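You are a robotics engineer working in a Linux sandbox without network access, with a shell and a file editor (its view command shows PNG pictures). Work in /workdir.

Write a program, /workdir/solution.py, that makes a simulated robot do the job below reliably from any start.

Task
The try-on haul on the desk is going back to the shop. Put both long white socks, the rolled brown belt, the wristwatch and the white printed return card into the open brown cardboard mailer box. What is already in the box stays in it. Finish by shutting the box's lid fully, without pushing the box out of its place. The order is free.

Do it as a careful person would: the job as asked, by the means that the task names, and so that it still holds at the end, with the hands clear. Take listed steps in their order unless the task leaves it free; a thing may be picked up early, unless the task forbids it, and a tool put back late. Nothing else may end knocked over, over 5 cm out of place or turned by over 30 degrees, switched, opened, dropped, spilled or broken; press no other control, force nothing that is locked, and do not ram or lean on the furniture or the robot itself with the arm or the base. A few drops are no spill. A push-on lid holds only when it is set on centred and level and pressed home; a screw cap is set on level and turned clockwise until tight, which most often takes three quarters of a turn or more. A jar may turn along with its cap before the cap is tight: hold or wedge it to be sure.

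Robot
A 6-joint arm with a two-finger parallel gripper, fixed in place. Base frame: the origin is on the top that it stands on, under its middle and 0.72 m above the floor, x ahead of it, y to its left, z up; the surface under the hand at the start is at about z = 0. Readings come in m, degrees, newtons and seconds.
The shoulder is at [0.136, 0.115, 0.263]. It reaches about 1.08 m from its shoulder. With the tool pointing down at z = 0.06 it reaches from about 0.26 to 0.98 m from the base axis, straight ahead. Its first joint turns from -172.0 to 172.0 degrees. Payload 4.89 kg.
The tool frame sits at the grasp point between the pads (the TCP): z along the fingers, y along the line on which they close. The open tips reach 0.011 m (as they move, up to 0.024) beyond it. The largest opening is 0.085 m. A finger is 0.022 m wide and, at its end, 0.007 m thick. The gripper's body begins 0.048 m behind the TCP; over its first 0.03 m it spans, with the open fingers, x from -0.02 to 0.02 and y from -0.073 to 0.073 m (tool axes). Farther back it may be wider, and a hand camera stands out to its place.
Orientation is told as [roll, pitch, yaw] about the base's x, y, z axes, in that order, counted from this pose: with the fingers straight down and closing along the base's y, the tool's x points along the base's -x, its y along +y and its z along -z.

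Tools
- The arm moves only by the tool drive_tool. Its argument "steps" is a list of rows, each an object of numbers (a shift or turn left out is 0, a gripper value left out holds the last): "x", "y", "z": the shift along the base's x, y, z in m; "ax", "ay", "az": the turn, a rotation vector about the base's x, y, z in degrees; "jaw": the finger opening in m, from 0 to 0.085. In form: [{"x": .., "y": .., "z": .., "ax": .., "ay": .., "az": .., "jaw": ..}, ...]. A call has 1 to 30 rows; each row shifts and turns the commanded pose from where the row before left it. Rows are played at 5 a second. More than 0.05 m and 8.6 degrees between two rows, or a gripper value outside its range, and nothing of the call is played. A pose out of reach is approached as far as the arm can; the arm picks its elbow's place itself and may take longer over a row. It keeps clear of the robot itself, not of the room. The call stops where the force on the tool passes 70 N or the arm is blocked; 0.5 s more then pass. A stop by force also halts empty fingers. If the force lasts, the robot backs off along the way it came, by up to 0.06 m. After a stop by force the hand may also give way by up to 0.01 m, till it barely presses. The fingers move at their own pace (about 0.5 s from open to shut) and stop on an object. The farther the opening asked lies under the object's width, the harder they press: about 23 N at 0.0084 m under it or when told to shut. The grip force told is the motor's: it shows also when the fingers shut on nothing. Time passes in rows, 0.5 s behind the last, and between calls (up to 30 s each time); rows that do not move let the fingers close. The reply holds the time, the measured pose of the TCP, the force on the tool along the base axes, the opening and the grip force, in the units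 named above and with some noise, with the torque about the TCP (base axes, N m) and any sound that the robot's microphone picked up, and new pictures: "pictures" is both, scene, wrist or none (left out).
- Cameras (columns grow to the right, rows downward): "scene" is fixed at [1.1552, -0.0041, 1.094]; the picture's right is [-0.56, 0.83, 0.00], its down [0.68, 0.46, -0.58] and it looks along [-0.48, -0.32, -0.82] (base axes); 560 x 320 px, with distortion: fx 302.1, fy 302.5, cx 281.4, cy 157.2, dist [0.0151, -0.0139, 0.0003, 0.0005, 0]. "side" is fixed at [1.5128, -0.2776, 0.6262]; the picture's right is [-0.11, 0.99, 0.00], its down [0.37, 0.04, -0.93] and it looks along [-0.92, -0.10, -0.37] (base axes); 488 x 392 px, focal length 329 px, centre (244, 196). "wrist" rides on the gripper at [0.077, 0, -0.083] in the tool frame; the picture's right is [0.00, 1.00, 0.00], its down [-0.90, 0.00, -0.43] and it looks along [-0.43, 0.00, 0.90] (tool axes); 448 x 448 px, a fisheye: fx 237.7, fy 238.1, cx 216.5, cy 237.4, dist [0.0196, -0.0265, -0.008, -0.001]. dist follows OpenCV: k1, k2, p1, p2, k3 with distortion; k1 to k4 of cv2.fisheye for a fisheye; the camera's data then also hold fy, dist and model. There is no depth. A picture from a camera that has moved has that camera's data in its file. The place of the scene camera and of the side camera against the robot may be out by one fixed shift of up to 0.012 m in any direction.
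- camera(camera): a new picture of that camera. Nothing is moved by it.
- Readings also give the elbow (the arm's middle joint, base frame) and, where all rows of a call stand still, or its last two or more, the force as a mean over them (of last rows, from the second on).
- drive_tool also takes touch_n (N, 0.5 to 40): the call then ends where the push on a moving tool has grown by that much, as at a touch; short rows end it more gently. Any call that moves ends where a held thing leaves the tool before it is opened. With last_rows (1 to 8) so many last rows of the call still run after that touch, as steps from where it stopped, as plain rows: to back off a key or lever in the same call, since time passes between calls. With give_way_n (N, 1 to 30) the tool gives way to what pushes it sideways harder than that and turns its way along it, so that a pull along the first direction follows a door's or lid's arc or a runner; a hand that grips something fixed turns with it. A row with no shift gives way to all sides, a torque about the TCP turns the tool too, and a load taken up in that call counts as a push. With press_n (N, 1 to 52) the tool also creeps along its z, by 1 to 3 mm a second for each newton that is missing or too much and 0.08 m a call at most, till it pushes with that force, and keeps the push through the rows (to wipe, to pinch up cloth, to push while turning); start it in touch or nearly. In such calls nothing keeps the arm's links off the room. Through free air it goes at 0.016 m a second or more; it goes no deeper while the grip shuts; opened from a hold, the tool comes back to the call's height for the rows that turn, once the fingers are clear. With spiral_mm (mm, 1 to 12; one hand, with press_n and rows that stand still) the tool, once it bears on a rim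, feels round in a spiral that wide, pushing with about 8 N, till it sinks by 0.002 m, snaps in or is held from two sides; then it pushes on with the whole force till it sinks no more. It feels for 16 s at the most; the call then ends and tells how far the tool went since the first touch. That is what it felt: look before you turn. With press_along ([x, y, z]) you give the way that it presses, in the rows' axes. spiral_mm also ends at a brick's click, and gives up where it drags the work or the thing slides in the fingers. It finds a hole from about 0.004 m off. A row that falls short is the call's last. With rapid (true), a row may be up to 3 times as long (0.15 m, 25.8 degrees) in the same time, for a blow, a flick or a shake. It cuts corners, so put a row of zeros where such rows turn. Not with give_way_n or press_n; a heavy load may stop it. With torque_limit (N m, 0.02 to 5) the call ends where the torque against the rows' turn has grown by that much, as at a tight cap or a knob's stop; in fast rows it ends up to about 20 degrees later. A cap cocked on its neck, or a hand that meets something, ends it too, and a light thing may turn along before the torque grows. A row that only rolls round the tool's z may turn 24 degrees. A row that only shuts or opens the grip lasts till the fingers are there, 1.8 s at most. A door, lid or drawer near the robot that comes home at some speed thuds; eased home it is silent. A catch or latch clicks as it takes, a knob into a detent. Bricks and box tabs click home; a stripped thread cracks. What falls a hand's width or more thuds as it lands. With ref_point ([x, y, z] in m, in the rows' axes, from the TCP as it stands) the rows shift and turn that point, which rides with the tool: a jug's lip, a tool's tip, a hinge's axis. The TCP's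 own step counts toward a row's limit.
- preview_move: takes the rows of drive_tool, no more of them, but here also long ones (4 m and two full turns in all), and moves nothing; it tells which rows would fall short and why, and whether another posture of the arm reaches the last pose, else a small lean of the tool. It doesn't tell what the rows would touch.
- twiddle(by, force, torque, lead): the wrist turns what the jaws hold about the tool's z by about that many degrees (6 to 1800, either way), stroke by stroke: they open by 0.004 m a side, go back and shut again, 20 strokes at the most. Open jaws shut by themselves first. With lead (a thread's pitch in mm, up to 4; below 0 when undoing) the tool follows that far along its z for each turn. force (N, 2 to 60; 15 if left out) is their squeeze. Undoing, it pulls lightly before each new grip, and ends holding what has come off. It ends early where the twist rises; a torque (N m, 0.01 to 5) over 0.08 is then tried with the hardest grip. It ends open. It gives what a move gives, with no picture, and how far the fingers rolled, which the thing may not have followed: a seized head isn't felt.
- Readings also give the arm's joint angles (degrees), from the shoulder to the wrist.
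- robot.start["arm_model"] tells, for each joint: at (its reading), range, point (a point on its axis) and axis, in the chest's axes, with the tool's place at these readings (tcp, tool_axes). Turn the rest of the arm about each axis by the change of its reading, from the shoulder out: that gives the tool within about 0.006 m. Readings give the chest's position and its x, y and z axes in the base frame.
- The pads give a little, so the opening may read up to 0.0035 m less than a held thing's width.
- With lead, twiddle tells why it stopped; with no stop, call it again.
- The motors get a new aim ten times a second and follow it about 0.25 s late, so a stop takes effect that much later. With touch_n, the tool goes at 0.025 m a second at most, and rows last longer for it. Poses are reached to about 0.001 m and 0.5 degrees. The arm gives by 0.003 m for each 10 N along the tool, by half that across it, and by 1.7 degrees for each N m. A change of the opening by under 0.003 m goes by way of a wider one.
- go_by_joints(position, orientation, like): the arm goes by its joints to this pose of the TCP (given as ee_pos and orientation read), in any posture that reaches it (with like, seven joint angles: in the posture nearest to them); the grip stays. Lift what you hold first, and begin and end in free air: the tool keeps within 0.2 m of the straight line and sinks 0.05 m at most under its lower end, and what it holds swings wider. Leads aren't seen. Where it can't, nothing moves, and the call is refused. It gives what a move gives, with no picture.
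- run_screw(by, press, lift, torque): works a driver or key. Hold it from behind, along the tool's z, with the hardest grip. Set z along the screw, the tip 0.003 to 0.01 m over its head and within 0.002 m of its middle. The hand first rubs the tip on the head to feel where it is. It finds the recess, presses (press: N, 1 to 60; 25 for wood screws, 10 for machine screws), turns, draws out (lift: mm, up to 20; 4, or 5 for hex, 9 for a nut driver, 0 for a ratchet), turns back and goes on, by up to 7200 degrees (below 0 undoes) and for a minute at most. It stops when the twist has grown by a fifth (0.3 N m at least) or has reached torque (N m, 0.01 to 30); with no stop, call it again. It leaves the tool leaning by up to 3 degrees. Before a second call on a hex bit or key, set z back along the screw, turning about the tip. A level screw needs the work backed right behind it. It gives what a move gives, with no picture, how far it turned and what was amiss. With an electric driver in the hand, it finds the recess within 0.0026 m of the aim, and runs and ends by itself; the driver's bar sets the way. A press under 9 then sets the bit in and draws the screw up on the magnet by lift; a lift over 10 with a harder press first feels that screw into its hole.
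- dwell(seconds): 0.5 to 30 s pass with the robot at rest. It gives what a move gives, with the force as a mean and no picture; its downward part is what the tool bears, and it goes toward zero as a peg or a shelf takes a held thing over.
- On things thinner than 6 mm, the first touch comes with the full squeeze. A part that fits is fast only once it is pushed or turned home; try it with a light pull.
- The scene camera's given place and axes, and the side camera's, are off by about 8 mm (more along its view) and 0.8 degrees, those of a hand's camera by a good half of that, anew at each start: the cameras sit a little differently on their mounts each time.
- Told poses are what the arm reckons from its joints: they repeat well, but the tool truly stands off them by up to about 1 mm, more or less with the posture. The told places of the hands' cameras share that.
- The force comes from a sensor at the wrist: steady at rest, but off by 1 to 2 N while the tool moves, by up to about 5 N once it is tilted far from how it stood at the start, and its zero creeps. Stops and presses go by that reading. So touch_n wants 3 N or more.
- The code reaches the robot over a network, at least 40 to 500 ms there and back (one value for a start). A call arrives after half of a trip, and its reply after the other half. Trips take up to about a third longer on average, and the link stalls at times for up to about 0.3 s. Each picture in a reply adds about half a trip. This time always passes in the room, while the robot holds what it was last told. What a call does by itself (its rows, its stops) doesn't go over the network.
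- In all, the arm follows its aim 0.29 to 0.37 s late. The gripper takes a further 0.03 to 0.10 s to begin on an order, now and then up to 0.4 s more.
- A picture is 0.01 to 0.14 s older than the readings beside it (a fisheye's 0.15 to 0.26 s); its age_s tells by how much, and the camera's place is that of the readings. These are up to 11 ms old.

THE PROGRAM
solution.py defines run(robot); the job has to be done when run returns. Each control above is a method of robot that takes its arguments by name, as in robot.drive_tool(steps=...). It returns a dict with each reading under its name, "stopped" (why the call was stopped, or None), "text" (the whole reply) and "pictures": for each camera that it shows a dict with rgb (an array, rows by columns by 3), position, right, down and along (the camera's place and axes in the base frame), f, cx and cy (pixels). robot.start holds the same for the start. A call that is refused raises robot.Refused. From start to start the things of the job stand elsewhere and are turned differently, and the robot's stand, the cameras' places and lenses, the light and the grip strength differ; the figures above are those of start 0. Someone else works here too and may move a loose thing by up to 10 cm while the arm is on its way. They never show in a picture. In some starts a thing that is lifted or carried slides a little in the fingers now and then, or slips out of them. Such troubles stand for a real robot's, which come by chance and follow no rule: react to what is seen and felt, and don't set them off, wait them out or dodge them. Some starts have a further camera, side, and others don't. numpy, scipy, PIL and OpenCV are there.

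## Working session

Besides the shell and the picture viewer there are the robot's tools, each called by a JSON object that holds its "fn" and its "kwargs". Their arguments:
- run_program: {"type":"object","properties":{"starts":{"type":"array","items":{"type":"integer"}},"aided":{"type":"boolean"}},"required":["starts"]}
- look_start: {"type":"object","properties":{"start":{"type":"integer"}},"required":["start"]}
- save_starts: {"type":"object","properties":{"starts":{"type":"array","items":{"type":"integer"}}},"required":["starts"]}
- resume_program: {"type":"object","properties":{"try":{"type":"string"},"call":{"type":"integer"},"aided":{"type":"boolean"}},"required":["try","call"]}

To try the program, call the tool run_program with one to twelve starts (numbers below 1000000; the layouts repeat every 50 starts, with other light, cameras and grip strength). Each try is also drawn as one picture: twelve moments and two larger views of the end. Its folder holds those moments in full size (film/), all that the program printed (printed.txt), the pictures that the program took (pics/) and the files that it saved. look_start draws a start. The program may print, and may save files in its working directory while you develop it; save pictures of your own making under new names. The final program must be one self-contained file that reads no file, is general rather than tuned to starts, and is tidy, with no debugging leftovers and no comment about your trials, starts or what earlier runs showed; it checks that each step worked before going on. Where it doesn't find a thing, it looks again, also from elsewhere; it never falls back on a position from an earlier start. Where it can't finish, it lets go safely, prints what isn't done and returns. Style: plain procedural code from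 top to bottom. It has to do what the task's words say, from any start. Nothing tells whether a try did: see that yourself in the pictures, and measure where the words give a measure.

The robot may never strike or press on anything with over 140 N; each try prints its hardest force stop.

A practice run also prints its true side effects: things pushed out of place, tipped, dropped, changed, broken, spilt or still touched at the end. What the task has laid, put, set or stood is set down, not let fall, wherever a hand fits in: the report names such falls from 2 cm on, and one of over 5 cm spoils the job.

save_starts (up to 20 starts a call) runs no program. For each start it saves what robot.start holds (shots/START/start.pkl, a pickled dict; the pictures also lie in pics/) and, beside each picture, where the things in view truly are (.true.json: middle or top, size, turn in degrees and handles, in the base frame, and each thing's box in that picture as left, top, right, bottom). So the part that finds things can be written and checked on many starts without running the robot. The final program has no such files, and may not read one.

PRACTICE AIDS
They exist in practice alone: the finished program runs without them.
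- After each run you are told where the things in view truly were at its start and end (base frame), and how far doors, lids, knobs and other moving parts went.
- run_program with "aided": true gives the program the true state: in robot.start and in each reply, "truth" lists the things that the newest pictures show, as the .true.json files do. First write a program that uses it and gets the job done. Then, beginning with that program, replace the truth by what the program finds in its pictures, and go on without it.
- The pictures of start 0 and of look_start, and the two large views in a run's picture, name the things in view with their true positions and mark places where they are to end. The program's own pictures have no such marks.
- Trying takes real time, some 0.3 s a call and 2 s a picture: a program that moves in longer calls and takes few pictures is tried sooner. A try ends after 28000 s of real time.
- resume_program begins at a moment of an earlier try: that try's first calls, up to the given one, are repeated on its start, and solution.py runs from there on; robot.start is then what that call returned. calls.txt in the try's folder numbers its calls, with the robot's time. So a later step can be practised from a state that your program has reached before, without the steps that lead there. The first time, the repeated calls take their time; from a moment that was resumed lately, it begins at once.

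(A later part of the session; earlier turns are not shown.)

View /workdir/dev/a.png

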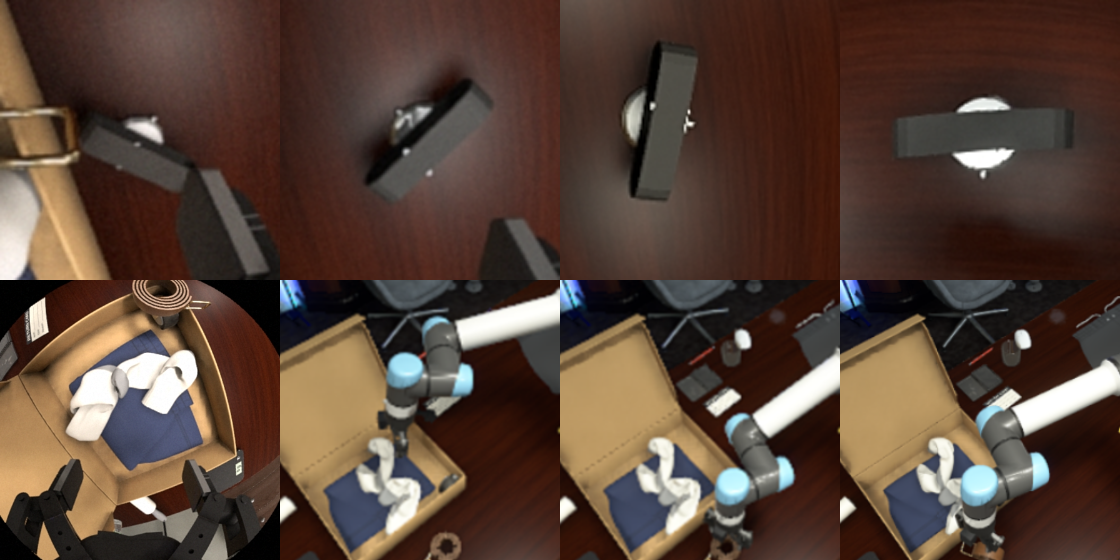

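```bash
cd /workdir && wc -l src/*.py && cat src/a_base.py src/b_cam.py
```

```text
  285 src/a_base.py
  194 src/b_cam.py
  247 src/c_find.py
   98 src/d_seek.py
  260 src/e_pack.py
  149 src/f_card.py
   62 src/g_lid.py
   76 src/z_run.py
 1371 total
"""Pack both socks, the belt, the watch and the return card into the mailer box, then shut its lid."""
from itertools import takewhile

import cv2
import numpy as np
from scipy.sparse.csgraph import dijkstra
from scipy.spatial import cKDTree
from scipy.spatial.transform import Rotation

# Sizes of the things (m). The box frame has x along the hinge, away from the robot,
# y from the hinge to the front wall and z up from the desk under the box's middle.
BOX_X, BOX_Y, BOX_H = 0.20, 0.17, 0.095
LID_LENGTH, LID_FLAP = 0.345, 0.045
BELT_H, BELT_IN, BELT_OUT = 0.038, 0.021, 0.043
BUCKLE, BUCKLE_SLANT = 0.034, 41
WATCH_H, DIAL = 0.027, 0.019
CARD_L, CARD_W, CARD_BAND = 0.127, 0.076, 0.018
SOCK_H, SOCK_LENGTH, SOCK_AREA = 0.015, 0.36, 0.028
BED = 0.02

HEIGHT = {'belt': BELT_H, 'watch': WATCH_H}

# How far a thing is lifted over the desk, how high the TCP goes over the wall, and how far a doubled sock hangs (m).
LIFT, CARRY, HANG = 0.05, 0.17, 0.19

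# Finger openings (m) on the way down to a thing, that show a good hold, and that let it go.
APPROACH = {'belt': 0.036, 'watch': 0.072}
HELD_WIDTH = {'belt': (0.0015, 0.022), 'watch': (0.015, 0.05), 'sock': (0.002, 0.04), 'card': (0.0007, 0.005)}
RELEASE = {'belt': 0.022, 'watch': 0.062}

# Where the things go if there is room (box frame), and how far the card is slid over the desk's edge.
WANTED = {'belt': (-0.07, 0.08), 'watch': (0.035, 0.08), 'card': (0.1, -0.01)}
OVERHANG = 0.049

OPEN = 0.085
UP = np.array([0.0, 0.0, 1.0])
TOOL_DOWN = np.diag([-1.0, 1.0, -1.0])

state = {}


class Mishap(Exception):
    """A step did not have the effect that it should have had."""


# ---------------------------------------------------------------- geometry

def unit(v):
    v = np.asarray(v, float)
    return v / np.linalg.norm(v)


def turn(axis, degrees):
    return Rotation.from_rotvec(unit(axis) * np.radians(degrees)).as_matrix()


def heading(degrees):
    return np.array([np.cos(np.radians(degrees)), np.sin(np.radians(degrees)), 0.0])


def azimuth(v):
    return np.degrees(np.arctan2(v[1], v[0]))


def wrap(degrees, period=360):
    return (degrees + period / 2) % period - period / 2


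def at_height(p, z):
    return np.array([p[0], p[1], z])


def radius(p):
    return np.hypot(p[0], p[1])


def hand(facing, lean=0.0, towards=None):
    """Tool axes, fingers down, the hand camera looking along `facing`; then the fingers lean `towards`."""
    towards = facing if towards is None else towards
    return turn(np.cross(towards, UP), lean) @ turn(UP, azimuth(facing)) @ TOOL_DOWN


def tip_reach(width):
    """How far the fingertips stand beyond the TCP at this opening."""
    return 0.0242 - 0.0134 * (width / OPEN) ** 2.7


def box_axes(box):
    front = heading(box['front'])
    along = np.cross(front, UP)
    return np.column_stack([along * np.sign(along @ box['centre']), front, UP])


def box_point(x, y, z):
    return state['box']['centre'] + box_axes(state['box']) @ [x, y, z]


def in_box_frame(points):
    return (np.asarray(points) - state['box']['centre']) @ box_axes(state['box'])


def lid_axes(angle):
    """In the box frame: along the hinge, from the hinge to the lid's free edge, and out of the lid's top."""
    return turn([1, 0, 0], angle)


HINGE = np.array([0.0, -BOX_Y, BOX_H])


# ---------------------------------------------------------------- the arm

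def arm_pose(joints):
    """Tool position, tool axes, a point on each joint's axis and the Jacobian."""
    model = state['model']
    R, t, axes, points = np.eye(3), state['chest'], [], []
    for at, axis, point, angle in zip(model['at'], np.array(model['axis']), np.array(model['point']), joints):
        axes.append(R @ axis)
        points.append(R @ point + t)
        if axis.any():
            joint = cv2.Rodrigues(unit(axis) * np.radians(angle - at))[0]
            t, R = R @ (point - joint @ point) + t, R @ joint
    tcp = R @ model['tcp'] + t
    jacobian = np.vstack([np.cross(axes, tcp - np.array(points)).T, 0.3 * np.array(axes).T])
    return tcp, R @ np.array(model['tool_axes']).T, np.array(points), jacobian


def arm_joints(p, R):
    """Joint angles for a tool pose, elbow up and away from the limits, or None if there are none."""
    limits = np.array(state['model']['range'], float)
    upright = Rotation.align_vectors([-UP], [R[:, 2]])[0].as_matrix() @ R
    swing = azimuth(p - 0.24 * R[:, 2]) - 12
    joints = np.array([swing, 40, 0, 80, 120, 90, wrap(swing - azimuth(-upright[:, 0]))])
    limits[6] = -360, 360
    for _ in range(25):
        tcp, axes, _, jacobian = arm_pose(joints)
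        error = np.r_[p - tcp, 0.3 * cv2.Rodrigues(R @ axes.T)[0].ravel()]
        if np.linalg.norm(error) < 5e-4:
            joints[6] = wrap(joints[6])
            easy = joints[1] > -14 and 22 < joints[3] < 156 and joints[4] < 260 and 15 < joints[5] < 165
            return joints if easy and abs(joints[6]) < 165 else None
        change = np.degrees(jacobian.T @ np.linalg.solve(jacobian @ jacobian.T + 1e-4 * np.eye(6), error))
        joints = np.clip(joints + change * min(1, 25 / np.abs(change).max()), limits[:, 0], limits[:, 1])
    return None


def hand_spheres(width):
    """The gripper, its camera and the wrist as spheres in the tool frame: x, y, z, radius."""
    h, e = width / 2, tip_reach(width)
    finger = [(0.005, h + 0.004, e - 0.006, 0.006), (-0.005, h + 0.004, e - 0.006, 0.006),
              (0, h + 0.006, e - 0.028, 0.012), (0, h + 0.014, e - 0.055, 0.02), (0, 0.048, -0.085, 0.024)]
    body = [(0, 0, -0.11, 0.04), (0, 0, -0.17, 0.045), (0, 0, -0.24, 0.06), (0.085, 0, -0.092, 0.026)]
    return np.array(finger + [(x, -y, z, r) for x, y, z, r in finger] + body)


def box_clearance(joints, width):
    """The least distance between the arm and the box's walls or lid."""
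    p, R, points, _ = arm_pose(joints)
    spheres = hand_spheres(width)
    links = [points[5], points[4], 0.7 * points[4] + 0.3 * points[3]]
    centres = in_box_frame(np.vstack([p + spheres[:, :3] @ R.T, links]))
    radii = np.r_[spheres[:, 3], 0.06, 0.06, 0.05]
    if (np.hypot(*(p + spheres[:, :3] @ R.T)[:, :2].T) - spheres[:, 3]).min() < 0.11:
        return -1.0
    folded = np.c_[np.abs(centres[:, :2]), centres[:, 2]]
    on_lid = (np.c_[folded[:, 0], centres[:, 1:]] - HINGE) @ lid_axes(state['box']['lid'])
    slabs = [(folded, (BOX_X, 0, 0), (0.002, BOX_Y, BOX_H)),
             (folded, (0, BOX_Y, 0), (BOX_X, 0.002, BOX_H)),
             (on_lid, (0, LID_LENGTH / 2, 0), (BOX_X, LID_LENGTH / 2, 0.002)),
             (on_lid, (0, LID_LENGTH, -LID_FLAP / 2), (BOX_X, 0.002, LID_FLAP / 2)),
             (on_lid, (BOX_X, LID_LENGTH / 2, -LID_FLAP / 2), (0.005, LID_LENGTH / 2, LID_FLAP / 2))]
    return min((np.linalg.norm(np.maximum(np.abs(q - middle) - half, 0), axis=1) - radii).min()
               for q, middle, half in slabs)


def usable(p, R, width, margin=0.012):
    joints = arm_joints(p, R)
    return joints is not None and box_clearance(joints, width) > margin


def least_lean(points, facing, width):
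    """The most upright hand that reaches all these points, leaning away from or towards the robot."""
    for lean in (0, 8, -8, 16, -16, 24, -24, 32, 40, 48):
        R = hand(facing, lean, at_height(points[0], 0))
        if all(usable(p, R, width) for p in points):
            return R
    return None


# ---------------------------------------------------------------- moving

def note(reply):
    state['reply'] = reply
    state['p'] = np.array(reply['ee_pos'], float)
    state['R'] = Rotation.from_euler('xyz', reply['orientation'], degrees=True).as_matrix() @ TOOL_DOWN
    state['joints'] = np.array(reply['joint angles'], float)
    state['width'] = reply['width']
    return reply


def rows_through(poses, step=0.045, angle=8.0):
    """Rows that lead from the present pose through the poses (position, axes, opening or None)."""
    rows, p0, R0, w0 = [], state['p'], state['R'], state['width']
    for p, R, width in poses:
        change = np.r_[p - p0, Rotation.from_matrix(R @ R0.T).as_rotvec(degrees=True)]
        count = int(np.ceil(max(np.linalg.norm(change[:3]) / step, np.linalg.norm(change[3:]) / angle, 1e-6)))
        for k in range(1, count + 1):
            rows.append(dict(zip(('x', 'y', 'z', 'ax', 'ay', 'az'), (change / count).tolist())))
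            if width is not None:
                rows[-1]['jaw'] = float(np.clip(w0 + (width - w0) * k / count, 0, OPEN))
        p0, R0, w0 = p, R, w0 if width is None else width
    return rows


def play(rows, touch=None, **options):
    """Play the rows. With `touch` (N), tell whether a touch ended them; any other stop is a mishap."""
    if touch is not None:
        options['touch_n'] = touch
    for first in range(0, len(rows), 30):
        try:
            stopped = note(state['robot'].drive_tool(steps=rows[first:first + 30], **options))['stopped']
        except state['robot'].Refused as refusal:
            raise Mishap(str(refusal))
        if stopped and touch is not None and 'as was asked' in stopped:
            return True
        if stopped:
            raise Mishap(stopped)
    return False


def move(p, R=None, width=None, step=0.045, touch=None):
    return play(rows_through([(p, state['R'] if R is None else R, width)], step), touch)


def set_fingers(width):
    play([{'jaw': float(width)}, {}])


def joint_path(start, end, step):
    """Tool poses along the straight way in joint space, about one row apart."""
    coarse = [arm_pose(start + (end - start) * k / 8)[:2] for k in range(9)]
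    rows = max(max(np.linalg.norm(b[0] - a[0]) / step,
                   np.degrees(Rotation.from_matrix(b[1] @ a[1].T).magnitude()) / 8.0)
               for a, b in zip(coarse, coarse[1:]))
    count = int(np.ceil(8.5 * rows + 1e-6))
    return [start + (end - start) * k / count for k in range(1, count + 1)]


def over(p, R, height):
    """A point at this height over p, further out if p lies close to the base, and the joints for it."""
    for shift in (0, 0.03, 0.06, 0.09, 0.12):
        q = at_height(p + shift * unit(at_height(p, 0)), height)
        joints = arm_joints(q, R)
        if joints is not None:
            return q, joints
    raise Mishap('the place is out of reach')


def travel(p, R, width=None, step=0.045, height=0.15):
    """Go up, across and down to a pose, round the box's lid if it is in the way."""
    here, here_axes = state['p'], state['R']
    if radius(p - here) < 0.06 and Rotation.from_matrix(R @ here_axes.T).magnitude() < 0.6:
        height = 0
    lifted, start = over(here, here_axes, height) if here[2] < height - 0.003 else (here, state['joints'])
    above, end = over(p, R, max(p[2], height))
    corner = box_point(-BOX_X - 0.1, BOX_Y, max(lifted[2], above[2], 0.25))
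    around = arm_joints(corner, hand(corner))
    for stops in ([start, end], [start, around, end]):
        if any(stop is None for stop in stops):
            continue
        path = [joints for a, b in zip(stops, stops[1:]) for joints in joint_path(a, b, step)]
        needed = min(0.02, 0.7 * box_clearance(start, state['width']), 0.7 * box_clearance(end, state['width']))
        if all(box_clearance(joints, state['width']) > needed for joints in path):
            break
    else:
        raise Mishap('no free way round the box')
    floor = min(lifted[2], above[2])
    poses = [(lifted, here_axes, None)] if lifted[2] > here[2] else []
    for tcp, axes, _, _ in map(arm_pose, path[:-1]):
        poses.append((at_height(tcp, max(tcp[2], floor)), axes, None))
    poses.append((above, R, width))
    if np.linalg.norm(above - p) > 0.002:
        poses.append((p, R, None))
    play(rows_through(poses, step))
    if np.linalg.norm(state['p'] - p) > 0.012:
        raise Mishap('the arm fell short of its aim')


# ---------------------------------------------------------------- cameras

def project(camera, points):
    """Pixels of points given in the base frame."""
    d = np.asarray(points, float) - camera['position']
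    x, y, z = d @ camera['right'], d @ camera['down'], d @ camera['along']
    k = camera.get('dist')
    if camera.get('model') == 'fisheye':
        r = np.hypot(x, y) + 1e-12
        angle = np.arctan2(r, z)
        a2 = np.minimum(angle, 1.25) ** 2
        scale = angle * (1 + a2 * (k[0] + a2 * (k[1] + a2 * (k[2] + a2 * k[3])))) / r
    else:
        scale = 1 / np.maximum(z, 0.02)
        if k is not None:
            r2 = np.minimum((x * x + y * y) * scale ** 2, 2.0)
            scale = scale * (1 + r2 * (k[0] + r2 * (k[1] + r2 * k[4])))
    return np.stack([camera['f'] * x * scale + camera['cx'],
                     camera.get('fy', camera['f']) * y * scale + camera['cy']], -1)


def fill_hull(image, camera, points, value=1):
    pixels = np.clip(project(camera, points), -2000, 2000)
    cv2.fillConvexPoly(image, cv2.convexHull(np.int32(pixels * 8)), value, shift=3)


def outline(corners):
    """Points along the sides of a polygon, as a fisheye shows them bent."""
    corners = np.array(corners, float)
    return np.vstack([corners + (np.roll(corners, -1, axis=0) - corners) * k / 6 for k in range(6)])


def box_silhouette(camera, box, grow=0.0):
    x, y = BOX_X + grow, BOX_Y + grow
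    body = np.vstack([outline([(-x, -y, z), (x, -y, z), (x, y, z), (-x, y, z)]) for z in (0, BOX_H + grow)])
    lid = np.vstack([outline([(-x, near, z), (x, near, z), (x, LID_LENGTH + grow, z), (-x, LID_LENGTH + grow, z)])
                     for near, z in ((0, grow), (0.04, -LID_FLAP - grow))])
    mask = np.zeros(camera['rgb'].shape[:2], np.uint8)
    for part in (body, HINGE + lid @ lid_axes(box['lid']).T):
        fill_hull(mask, camera, box['centre'] + part @ box_axes(box).T)
    return mask


def robot_silhouette(camera):
    """The pixels of the hand camera that show the gripper or the arm."""
    mask = np.zeros(camera['rgb'].shape[:2], np.uint8)
    h, e = state['width'] / 2, tip_reach(state['width'])
    slices = [(0.014, h - 0.004, h + 0.011, e + 0.004), (0.016, h - 0.004, h + 0.02, e - 0.03),
              (0.022, h - 0.006, h + 0.036, e - 0.038), (0.022, 0.0, 0.075, -0.085)]
    for side in (1, -1):
        for pair in zip(slices, slices[1:]):
            corners = [(x * s, y * side, z) for x, inner, outer, z in pair for s in (1, -1) for y in (inner, outer)]
            fill_hull(mask, camera, state['p'] + np.array(corners) @ state['R'].T)
    palm = [(x, y, z) for x, z in ((0.02, -0.05), (-0.02, -0.05), (0.04, -0.1)) for y in (-0.04, 0, 0.04)]
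    fill_hull(mask, camera, state['p'] + np.array(palm) @ state['R'].T)
    points = arm_pose(state['joints'])[2]
    upper_elbow = points[3] + points[1] - points[0]
    for a, b in ((at_height(points[0], 0.1), points[0]), (points[0], points[1]), (points[1], upper_elbow)):
        for point in np.linspace(a, b, 8):
            size = camera['f'] * 0.11 / max(np.linalg.norm(point - camera['position']), 0.1)
            cv2.circle(mask, tuple(int(v) for v in project(camera, point)), int(size), 1, -1)
    return mask


def colour_gains(rgb):
    """Gains that take a camera's colour cast out, judged by the grey and white things in its picture."""
    pixels = cv2.blur(rgb, (5, 5)).reshape(-1, 3).astype(np.float32)
    pixels = pixels[(pixels.min(1) > 20) & (pixels.max(1) < 245)]
    gains = np.ones(3, np.float32)
    for spread in (0.35, 0.2, 0.12):
        balanced = pixels * gains
        grey = np.ptp(balanced, axis=1) < spread * balanced.max(1)
        if grey.sum() > 200:
            mean = (pixels[grey] * pixels[grey, 1:2]).mean(0)
            gains = mean[1] / mean
    return gains


def prepare(picture, name):
    """Add balanced colours, scaled so that white is near 1, and the mask of the pixels that show the room."""
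    camera = {key: np.array(value) if isinstance(value, list) else value for key, value in picture.items()}
    rgb = np.ascontiguousarray(camera['rgb'])
    if name not in state['gains']:
        state['gains'][name] = colour_gains(rgb)
    colour = rgb.astype(np.float32) * state['gains'][name]
    seen = np.ones(rgb.shape[:2], bool)
    if name == 'wrist':
        v, u = np.indices(seen.shape)
        seen = (np.hypot(u - camera['cx'], v - camera['cy']) < 0.99 * camera['f']) & (robot_silhouette(camera) == 0)
    r, g, b = cv2.split(cv2.blur(colour, (3, 3)))
    wood = seen & (r > 1.6 * g) & (r > 15)
    if wood.mean() > 0.05:
        state['white'][name] = float(np.clip(7.0 * np.percentile((r - g)[wood], 70), 120, 260))
    camera['colour'] = colour / state['white'].get(name, 220.0)
    camera['seen'] = seen
    return camera


def look(name='wrist'):
    if name == 'wrist':
        play([{}])
    return prepare(state['robot'].camera(camera=name)['pictures'][name], name)


def is_desk(colour):
    """The red-brown wood, also where a lamp glares on it or a shadow lies on it."""
    r, g, b = cv2.split(cv2.GaussianBlur(colour, (0, 0), 1.2))
    return (r - g > np.minimum(0.055, 0.3 * r + 0.008)) & (g - b < 0.4 * (r - b) + 0.008) & (g < 0.6)


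def is_cardboard(colour):
    r, g, b = cv2.split(cv2.GaussianBlur(colour, (0, 0), 0.8))
    return (r > 0.14) & (r - b > 0.25 * r) & (r - b < 0.8 * r) & (g - b > 0.42 * (r - b)) & (g < 0.93 * r)


def top_view(camera, centre, half, z, pitch, inside=False):
    """The picture laid flat on the level plane at z. It holds what lies outside the box, inside it or (None) both."""
    steps = np.arange(-round(half / pitch), round(half / pitch) + 1) * pitch
    x, y = np.meshgrid(centre[0] + steps, centre[1] + steps)
    points = np.stack([x, y, np.full_like(x, z)], -1)
    pixels = project(camera, points).astype(np.float32)
    seen = camera['seen'] & (box_silhouette(camera, state['box'], 0.004) == 0) if inside is False else camera['seen']
    seen = cv2.remap(np.uint8(seen), pixels[..., 0], pixels[..., 1], cv2.INTER_NEAREST) > 0
    if inside:
        seen &= (np.abs(in_box_frame(points)[..., :2]) < (BOX_X, BOX_Y)).all(-1)
    colour = cv2.remap(camera['colour'], pixels[..., 0], pixels[..., 1], cv2.INTER_LINEAR)
    return {'colour': colour, 'seen': seen, 'points': points, 'pitch': pitch}


def place_of(view, cells):
    """Base-frame points of (column, row) cells of a top view."""
    cells = np.asarray(cells, float)
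    return view['points'][0, 0] + np.concatenate([cells, np.zeros_like(cells[..., :1])], -1) * view['pitch']


def sample(view, image, points, outside=0):
    """Values of an image of a top view at base-frame points."""
    cells = np.int32(np.round((np.asarray(points)[..., :2] - view['points'][0, 0, :2]) / view['pitch']))
    within = ((cells >= 0) & (cells < image.shape[0])).all(-1)
    cells = np.clip(cells, 0, image.shape[0] - 1)
    return np.where(within, image[cells[..., 1], cells[..., 0]], outside)


# ---------------------------------------------------------------- finding the box

def box_evidence(camera):
    """Per pixel: how much it speaks for lying within the box's outline."""
    cardboard = is_cardboard(camera['colour'])
    return np.where(cardboard, 1.0, np.where(is_desk(camera['colour']), -1.0, -0.4)).astype(np.float32) * camera['seen']


def fit_box(cameras, box, size, least, fit_lid=False):
    """Shift and turn the box's outline, in ever smaller steps, until it covers the cardboard best."""
    evidence = [box_evidence(camera) for camera in cameras]
    totals = [max((image > 0).sum(), 500) for image in evidence]

    def cover(candidate):
        return np.mean([image[box_silhouette(camera, candidate) > 0].sum() / total
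                        for camera, image, total in zip(cameras, evidence, totals)])

    best = cover(box)
    while size >= least:
        changes = [{'centre': box['centre'] + size * heading(a)} for a in range(0, 360, 60)]
        changes += [{'front': box['front'] + s * 250 * size} for s in (1, -1)]
        changes += [{'lid': max(box['lid'] + s * 250 * size, 0)} for s in (1, -1) if fit_lid]
        score, k = max((cover({**box, **change}), k) for k, change in enumerate(changes))
        if score > best:
            best, box = score, {**box, **changes[k]}
        else:
            size /= 2
    return best, box


def lid_angle(camera, angles):
    """That one of the angles at which the lid's outline covers the cardboard best."""
    evidence = box_evidence(camera)
    return max(angles, key=lambda lid: evidence[box_silhouette(camera, {**state['box'], 'lid': lid}) > 0].sum())


def guess_box(cameras):
    """The pose of the open box from pictures taken from afar, and how well it fits them."""
    steps = np.arange(-1.2, 1.2, 0.04)
    points = np.stack(np.meshgrid(steps, steps, [0.12]), -1).reshape(-1, 3)
    votes = np.zeros(len(points))
    for camera in cameras:
        cardboard = cv2.blur(np.float32(is_cardboard(camera['colour']) & camera['seen']), (61, 61))
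        pixels = project(camera, points).astype(np.float32)
        votes += cv2.remap(cardboard, pixels[:, :1], pixels[:, 1:], cv2.INTER_LINEAR).ravel()
    middle = at_height(points[np.argmax(votes)], 0)
    fits = [fit_box(cameras, {'centre': middle + 0.1 * heading(a), 'front': a, 'lid': 110.0}, 0.06, 0.03)
            for a in range(0, 360, 45)]
    return fit_box(cameras, max(fits, key=lambda fit: fit[0])[1], 0.02, 0.004, fit_lid=True)
```

```bash
cd /workdir && cat src/c_find.py src/d_seek.py
```

```text
# ---------------------------------------------------------------- finding the things

def ring_mean(view, image, inner, outer):
    """Round each cell, the mean of the image over a ring, and the part of the ring that is seen."""
    n = int(outer / view['pitch']) + 1
    distance = np.hypot(*np.mgrid[-n:n + 1, -n:n + 1]) * view['pitch']
    kernel = np.float32((distance >= inner) & (distance <= outer))
    kernel /= kernel.sum()
    seen = np.float32(view['seen'])
    part = cv2.filter2D(seen, -1, kernel, borderType=cv2.BORDER_CONSTANT)
    return cv2.filter2D(np.float32(image) * seen, -1, kernel, borderType=cv2.BORDER_CONSTANT) / np.maximum(part, 0.05), part


def sector_means(view, image, centre, inner, outer, count=12):
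    """The image's mean in each sector of a ring; nan where the sector is hidden."""
    directions = np.array([heading(a) for a in (np.arange(count * 4) - 1.5) * 90 / count])
    points = centre + np.linspace(inner, outer, 8)[None, :, None] * directions[:, None]
    values = sample(view, image, points).reshape(count, -1)
    seen = sample(view, view['seen'], points, False).reshape(count, -1)
    return np.where(seen.mean(1) > 0.4, (values * seen).sum(1) / np.maximum(seen.sum(1), 1), np.nan)


def peaks(view, response, least, count=6):
    response = response.copy()
    for _ in range(count):
        _, top, _, cell = cv2.minMaxLoc(response)
        if top < least:
            return
        yield place_of(view, cell)
        cv2.circle(response, cell, int(0.04 / view['pitch']), -1, -1)


def whiteness(view):
    return view['colour'].min(-1)


def seen_at(view, camera, points):
    """Where points above or below its plane show in a top view."""
    rays = points - camera['position']
    return camera['position'] + rays * (view['points'][0, 0, 2] - camera['position'][2]) / rays[..., 2:]


def find_buckle(camera, view, middle):
    """The upright brass frame that stands off a belt's roll at a slant: how clear it is, its foot and its direction."""
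    _, g, b = cv2.split(view['colour'])
    brass = np.minimum(cv2.morphologyEx(g - 0.4 * b, cv2.MORPH_TOPHAT, disc(view, 0.004)), 0.12)
    brass = cv2.GaussianBlur(brass, (0, 0), 0.0012 / view['pitch'])
    fits = []
    for slant in (BUCKLE_SLANT, -BUCKLE_SLANT):
        for angle in range(0, 360, 2):
            foot, axis = middle + (BELT_OUT + 0.001) * heading(angle), heading(angle + slant)
            bar = foot + np.r_[np.linspace(0.008, BUCKLE, 10), np.linspace(0.01, 0.025, 10) + BUCKLE][:, None] * axis
            top, bottom = (sample(view, brass * view['seen'], seen_at(view, camera, bar - z * UP)) for z in (0.002, 0.035))
            score = np.percentile(top[:10], 30) + top[:10].mean() + 0.5 * bottom[:10].mean() - top[10:].mean()
            fits.append((score * (1 if slant > 0 else 0.85), foot - middle, axis))
    return max(fits, key=lambda fit: fit[0])


def find_belts(camera, centre, half):
    """Rolled belts: rings of light brown coils round an empty core."""
    view = top_view(camera, centre, half, BELT_H, 0.001 if half < 0.2 else 0.002)
    r, g, b = cv2.split(view['colour'])
    fine = cv2.GaussianBlur(g, (0, 0), 0.0005 / view['pitch'])
    stripes = np.abs(fine - cv2.GaussianBlur(g, (0, 0), 0.002 / view['pitch']))
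    smooth = cv2.GaussianBlur(view['colour'], (0, 0), 0.002 / view['pitch'])
    warm = np.clip((0.9 - smooth[..., 2] / (smooth[..., 0] + 0.01)) / 0.14, 0, 1) * (smooth[..., 1] < 0.68)
    leather = warm * (2 * np.minimum(stripes, 0.06) + np.clip((g - b) - 0.25 * (r - b), -0.03, 0.05))
    coils, part = ring_mean(view, leather, BELT_IN + 0.002, BELT_OUT - 0.002)
    around = ring_mean(view, leather, BELT_OUT + 0.003, BELT_OUT + 0.012)[0]
    core = ring_mean(view, leather, 0, BELT_IN - 0.003)[0]
    found = []
    for p in peaks(view, np.float32((coils - 0.6 * around - 0.4 * core) * (part > 0.55)), 0.008):
        sectors = sector_means(view, leather, p, BELT_IN + 0.002, BELT_OUT - 0.002)
        score = np.nanpercentile(sectors, 15) - np.nanmedian(sector_means(view, leather, p, BELT_OUT + 0.006, 0.06))
        if score > 0.008:
            clear, foot, axis = find_buckle(camera, view, p)
            found.append({'p': at_height(p, 0), 'score': score + 0.25 * clear, 'buckle': foot, 'axis': axis})
    return sorted(found, key=lambda thing: -thing['score'])


def find_watches(camera, centre, half):
    """Watches: a white dial with darker surroundings and a black strap on two sides."""
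    view = top_view(camera, centre, half, WATCH_H, 0.001 if half < 0.2 else 0.002)
    white = np.minimum(whiteness(view), 0.8)
    dial, part = ring_mean(view, white, 0, DIAL - 0.001)
    around = ring_mean(view, white, DIAL + 0.003, DIAL + 0.01)[0]
    found = []
    for p in peaks(view, np.float32((dial - around) * (part > 0.7)), 0.15):
        face = sector_means(view, white, p, 0.006, DIAL - 0.005, 6)
        rim = sector_means(view, white, p, DIAL + 0.007, DIAL + 0.013)
        score = np.nanmin(face) - np.nanpercentile(rim, 88)
        smooth = cv2.GaussianBlur(view['colour'], (0, 0), 1.0)
        black = (smooth.max(-1) < 0.4) & (np.ptp(smooth, axis=-1) < 0.3 * smooth.max(-1) + 0.01)
        strap = np.array([(a, c, -0.005) for a in np.r_[-0.04:-0.022:7j, 0.022:0.04:7j] for c in np.linspace(-0.009, 0.009, 7)])
        strap = seen_at(view, camera, p + np.array([strap @ turn(UP, a).T for a in range(0, 180, 3)]))
        cover = (sample(view, black & view['seen'], strap) + 0.4 * ~sample(view, view['seen'], strap, False)).mean(1)
        weights = np.maximum(cover - 0.8 * cover.max(), 0)
        angle = np.degrees(np.angle(weights @ np.exp(2j * np.radians(np.arange(0, 180, 3))))) / 2
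        if score > 0.2 and cover.max() > 0.15:
            sides = p + np.r_[-0.045:-0.028:8j, 0.028:0.045:8j][:, None] * heading(angle + 90)
            bare = sample(view, (smooth[..., 0] - smooth[..., 1] > 0.02) | ~view['seen'], sides).mean()
            score += 0.3 * (cover.max() + bare - 1) - 0.03 * np.isnan(rim).sum()
            found.append({'p': at_height(p, 0), 'score': score, 'axis': heading(angle)})
    return sorted(found, key=lambda thing: -thing['score'])


def blobs(mask, least):
    count, labels, stats, _ = cv2.connectedComponentsWithStats(np.uint8(mask))
    return [labels == k for k in range(1, count) if stats[k, cv2.CC_STAT_AREA] >= least]


def disc(view, size):
    n = 2 * int(round(size / view['pitch'])) + 1
    return cv2.getStructuringElement(cv2.MORPH_ELLIPSE, (n, n))


def filled(mask):
    contours = cv2.findContours(np.uint8(mask), cv2.RETR_EXTERNAL, cv2.CHAIN_APPROX_SIMPLE)[0]
    return cv2.drawContours(np.zeros(mask.shape, np.uint8), contours, -1, 1, -1)


def pale(view, least):
    """White or light grey, as neither the wood under a lamp's glare nor the cardboard is."""
    r, g, b = cv2.split(cv2.GaussianBlur(view['colour'], (0, 0), 0.8))
    return view['seen'] & (np.minimum(g, b) > least) & (np.abs(r - b) < 0.25 * r) & ((r - g < 0.035) | (g > 0.55))


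def longest_run(values, flags):
    """The first and the last value of the longest stretch of set flags."""
    edges = np.flatnonzero(np.diff(np.r_[0, flags, 0])).reshape(-1, 2)
    if not len(edges):
        return 0.0, 0.0
    first, end = edges[np.argmax(edges[:, 1] - edges[:, 0])]
    return values[first], values[end - 1]


def find_cards(camera, centre, half):
    """Cards: a white oblong, with a dark lettered band along one side where it lies face up."""
    view = top_view(camera, centre, half, 0.0, 0.001 if half < 0.2 else 0.002)
    white = filled(pale(view, 0.45))
    found = []
    for blob in blobs(cv2.morphologyEx(white, cv2.MORPH_OPEN, disc(view, 0.01)), 0.004 / view['pitch'] ** 2):
        cell, size, angle = cv2.minAreaRect(cv2.findNonZero(np.uint8(blob)))
        length = max(size) * view['pitch']
        axis = heading(angle if size[0] > size[1] else angle + 90)
        across, middle = np.cross(UP, axis), place_of(view, cell)
        offsets = np.arange(-0.07, 0.07, 0.001)
        points = middle + offsets[:, None, None] * across + np.linspace(-0.47, 0.47, 60)[:, None] * length * axis
        low, high = longest_run(offsets, sample(view, white, points).mean(1) > 0.93)
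        if abs(length - CARD_L) > 0.02 or not 0.38 < (high - low) / length < 0.68 or min(size) > 0.7 * max(size):
            continue
        score, missing = 1 - 8 * abs(length - CARD_L), max(CARD_W / CARD_L * length - (high - low), 0)
        if missing > 0.01:
            red, _, blue = cv2.split(view['colour'])
            printed = sample(view, np.float32(red - blue < 0.03 + 0.15 * red) + white, points).mean(1)
            below, above = (printed[np.abs(offsets - band) < CARD_BAND / 3].mean()
                            for band in (low - CARD_BAND / 2, high + CARD_BAND / 2))
            if max(below, above) < 0.6:
                continue
            low, high = (low - missing, high) if below > above else (low, high + missing)
            score += 0.5
        found.append({'p': middle + (low + high) / 2 * across, 'axis': axis, 'score': score})
    return sorted(found, key=lambda thing: -thing['score'])


def spine(view, blob):
    """The middle line of a long blob, end to end, and the distance along it."""
    depth = cv2.distanceTransform(np.uint8(blob), cv2.DIST_L2, 5)
    cells = np.argwhere(blob[::2, ::2])[:, ::-1] * 2
    graph = cKDTree(cells).sparse_distance_matrix(cKDTree(cells), 4.6, output_type='coo_matrix')
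    start = np.argmax(np.nan_to_num(dijkstra(graph, indices=len(cells) // 2), posinf=0))
    end = np.argmax(np.nan_to_num(dijkstra(graph, indices=start), posinf=0))
    room = depth[cells[:, 1], cells[:, 0]] + 1
    graph.data = graph.data / (room[graph.row] + room[graph.col]) ** 2
    before = dijkstra(graph, indices=start, return_predecessors=True)[1]
    path = [end]
    while before[path[-1]] >= 0:
        path.append(before[path[-1]])
    line = place_of(view, cells[path])
    return line, np.r_[0, np.cumsum(np.linalg.norm(np.diff(line, axis=0), axis=1))]


def find_socks(camera, centre, half):
    """Socks: large white blobs with grey toes and heels. Each is given by its middle, counted from the toe."""
    view = top_view(camera, centre, half, SOCK_H, 0.003)
    white = cv2.morphologyEx(np.uint8(pale(view, 0.55)), cv2.MORPH_OPEN, disc(view, 0.009))
    cloth = filled(pale(view, 0.33) & (cv2.dilate(white, disc(view, 0.06)) > 0))
    found = []
    for neck in (0.012, 0.021, 0.03):
        found = []
        for blob in blobs(cv2.morphologyEx(cloth, cv2.MORPH_OPEN, disc(view, neck)), 0.0095 / view['pitch'] ** 2):
            area = blob.sum() * view['pitch'] ** 2
            line, distance = spine(view, blob)
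            middle = min(distance[-1], SOCK_LENGTH + 0.01) / 2
            ends = [np.median(sample(view, whiteness(view), line[np.abs(distance - d) < 0.018])) for d in (0.02, distance[-1] - 0.02)]
            middle = middle if ends[0] < ends[1] else distance[-1] - middle
            before, p, after = (line[np.argmin(np.abs(distance - middle - d))] for d in (-0.045, 0, 0.045))
            if (white[blob] > 0).mean() > 0.4 and radius(p) > 0.2 and radius(after - before) > 0:
                found.append({'p': at_height(p, 0), 'axis': unit(after - before), 'area': area, 'line': line,
                              'length': distance[-1], 'score': min(area / SOCK_AREA, 1)})
        if all(sock['area'] < 1.25 * SOCK_AREA for sock in found):
            break
    return sorted(found, key=lambda thing: -thing['score'])


def draped_sock(before, camera):
    """The place where a sock hangs over one of the box's walls, which the picture `before` shows bare."""
    old, view = (top_view(one, state['box']['centre'], 0.25, BOX_H + 0.005, 0.002, None) for one in (before, camera))
    white = pale(view, 0.25) & old['seen'] & (cv2.dilate(np.uint8(pale(old, 0.25)), disc(view, 0.002)) == 0)
    for x, y, reach in ((-BOX_X, 0, BOX_Y), (BOX_X, 0, BOX_Y), (0, BOX_Y, BOX_X)):
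        middle = box_point(x, y, BOX_H)
        out = unit(middle - box_point(0, 0, BOX_H))
        along, steps = np.cross(UP, out), np.arange(-reach, reach, 0.002)
        points = middle + steps[:, None, None] * along + np.linspace(-0.01, 0.01, 11)[:, None] * out
        first, last = longest_run(steps, sample(view, white, points, False).mean(1) > 0.8)
        if last - first > 0.014:
            p = middle + (first + last) / 2 * along
            return {'p': p, 'axis': along, 'line': p[None], 'length': 0.0, 'camera': camera}
    return None


FINDERS = {'belt': find_belts, 'watch': find_watches, 'card': find_cards, 'sock': find_socks}
SURE = {'belt': 0.07, 'watch': 0.58, 'card': 0.8, 'sock': 0.33}


def desk_edge(camera, centre, half):
    """The straight edge of the desk that shows most in the picture: a point on it and the outward direction."""
    view = top_view(camera, centre, half, 0.0, 0.002)
    desk = cv2.medianBlur(np.uint8(is_desk(view['colour'])), 5) > 0
    clear = cv2.erode(np.uint8(view['seen']), disc(view, 0.006)) > 0
    border = desk & clear & (cv2.erode(np.uint8(desk), np.ones((3, 3), np.uint8)) == 0)
    points = view['points'][border]
    lines = cv2.HoughLines(np.uint8(border) * 255, 2, np.pi / 360, int(0.1 / view['pitch']))
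    for distance, angle in ([] if lines is None else lines[:60, 0]):
        normal = heading(np.degrees(angle))
        point = place_of(view, normal[:2] * distance)
        for band in (0.008, 0.004):
            on_line = points[np.abs((points - point) @ normal) < band]
            point = on_line.mean(0)
            normal = np.r_[np.linalg.svd(on_line[:, :2] - point[:2], full_matrices=False)[2][1], 0]
        normal = normal * np.sign((point - state['box']['centre']) @ normal)
        beyond = view['seen'] & (np.abs((view['points'] - point) @ normal - 0.06) < 0.05)
        if beyond.sum() > 500 and desk[beyond].mean() < 0.12 and abs(point @ normal) < 0.45:
            return {'p': point + 0.001 * normal, 'out': normal}
    return None


# ---------------------------------------------------------------- looking round

def view_of(point, distance):
    """Aim the open hand at a point from about this far and take a picture."""
    outward = unit(at_height(point, 0))
    swings = (0, 40, -40) if radius(point) > 0.42 else (100, -100, 140, -140)
    for back in (distance, distance + 0.08, distance + 0.16):
        for lean in (0, 12, -12, 24, -24, 36, 48):
            for swing in swings:
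                R = hand(turn(UP, swing) @ outward, lean, outward)
                if usable(point - back * R[:, 2], R, OPEN, 0.03):
                    travel(point - back * R[:, 2], R, OPEN)
                    return look()
    raise Mishap('there is no way to look at that place')


def view_inside():
    """Look into the box from above, and note where it stands."""
    camera = view_of(box_point(-0.02, 0, 0), 0.26)
    box = fit_box([camera], state['box'], 0.008, 0.004)[1]
    if radius(box['centre'] - state['box']['centre']) > 0.02:
        state['box'] = box
    state['inside'] = camera
    return camera


def view_lid():
    """Look along the hinge, which shows how far the lid is open."""
    along = box_axes(state['box'])[:, 0]
    travel(box_point(-BOX_X - 0.14, 0, 0.38), hand(along, 25), OPEN)
    camera = look()
    state['box']['lid'] = lid_angle(camera, np.arange(0.0, 135, 3))
    score, state['box'] = fit_box([camera], state['box'], 0.016, 0.002, fit_lid=True)
    return score, camera


def find_box():
    """Find the box in the first pictures, or else with the hand turned elsewhere, and confirm it from close by."""
    pictures = state['robot'].start['pictures']
    cameras = [prepare(pictures[name], name) for name in ('wrist', 'scene')]
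    for swing in (0, -50, 100, -150):
        if swing:
            about = turn(UP, swing)
            if arm_joints(about @ state['p'], about @ state['R']) is None:
                continue
            play(rows_through([(turn(UP, swing * k / 20) @ state['p'], turn(UP, swing * k / 20) @ state['R'], None)
                               for k in range(1, 21)]))
            cameras = [look(), look('scene')]
        score, state['box'] = guess_box(cameras)
        if score > 0.4:
            score, camera = view_lid()
            if score > 0.6:
                state['views'] = [camera, cameras[0]]
                state['box'] = fit_box([camera, view_inside()], state['box'], 0.004, 0.002, fit_lid=True)[1]
                return
    raise Mishap('the box was not found')


def nearest(things, point):
    return min(things, key=lambda thing: radius(thing['p'] - point), default=None)


def confirm(kind, point):
    """Take a close look at a place; return the thing if it is there or near by."""
    camera = view_of(at_height(point, 0), 0.28 if kind == 'sock' else 0.18)
    things = FINDERS[kind](camera, point, 0.4 if kind == 'sock' else 0.17)
    thing = nearest([thing for thing in things if thing['score'] > SURE[kind]], point)
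    return thing and {**thing, 'camera': camera}


def desk_spots():
    """Places round the box from which the desk within reach is seen."""
    spots = [box_point(x, y, 0) for x, y in ((-0.42, 0.3), (-0.08, 0.36), (-0.42, -0.08), (-0.66, 0.08), (0.16, 0.36),
                                                  (-0.52, 0.46), (-0.26, 0.4))]
    return [spot for spot in spots if 0.25 < radius(spot) < 1.1]


def seek(kind, hints=()):
    """Find a thing on the desk: where it was last, where earlier pictures show it, then from all round the box."""
    sources = [('place', hint) for hint in hints] + [('picture', camera) for camera in state['views']]
    for source, value in sources + [('spot', spot) for spot in desk_spots()]:
        try:
            if source == 'place':
                guesses = [value]
            else:
                camera = view_of(value, 0.3) if source == 'spot' else value
                things = FINDERS[kind](camera, at_height(camera['position'] + 0.3 * camera['along'], 0), 0.6)
                guesses = [thing['p'] for thing in things
                           if thing['score'] > 0.75 * SURE[kind] and 0.15 < radius(thing['p']) < 1.15]
            for guess in guesses[:2]:
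                thing = confirm(kind, guess)
                if thing:
                    return thing
        except Mishap as mishap:
            print('while looking for the %s: %s' % (kind, mishap))
    return None
```

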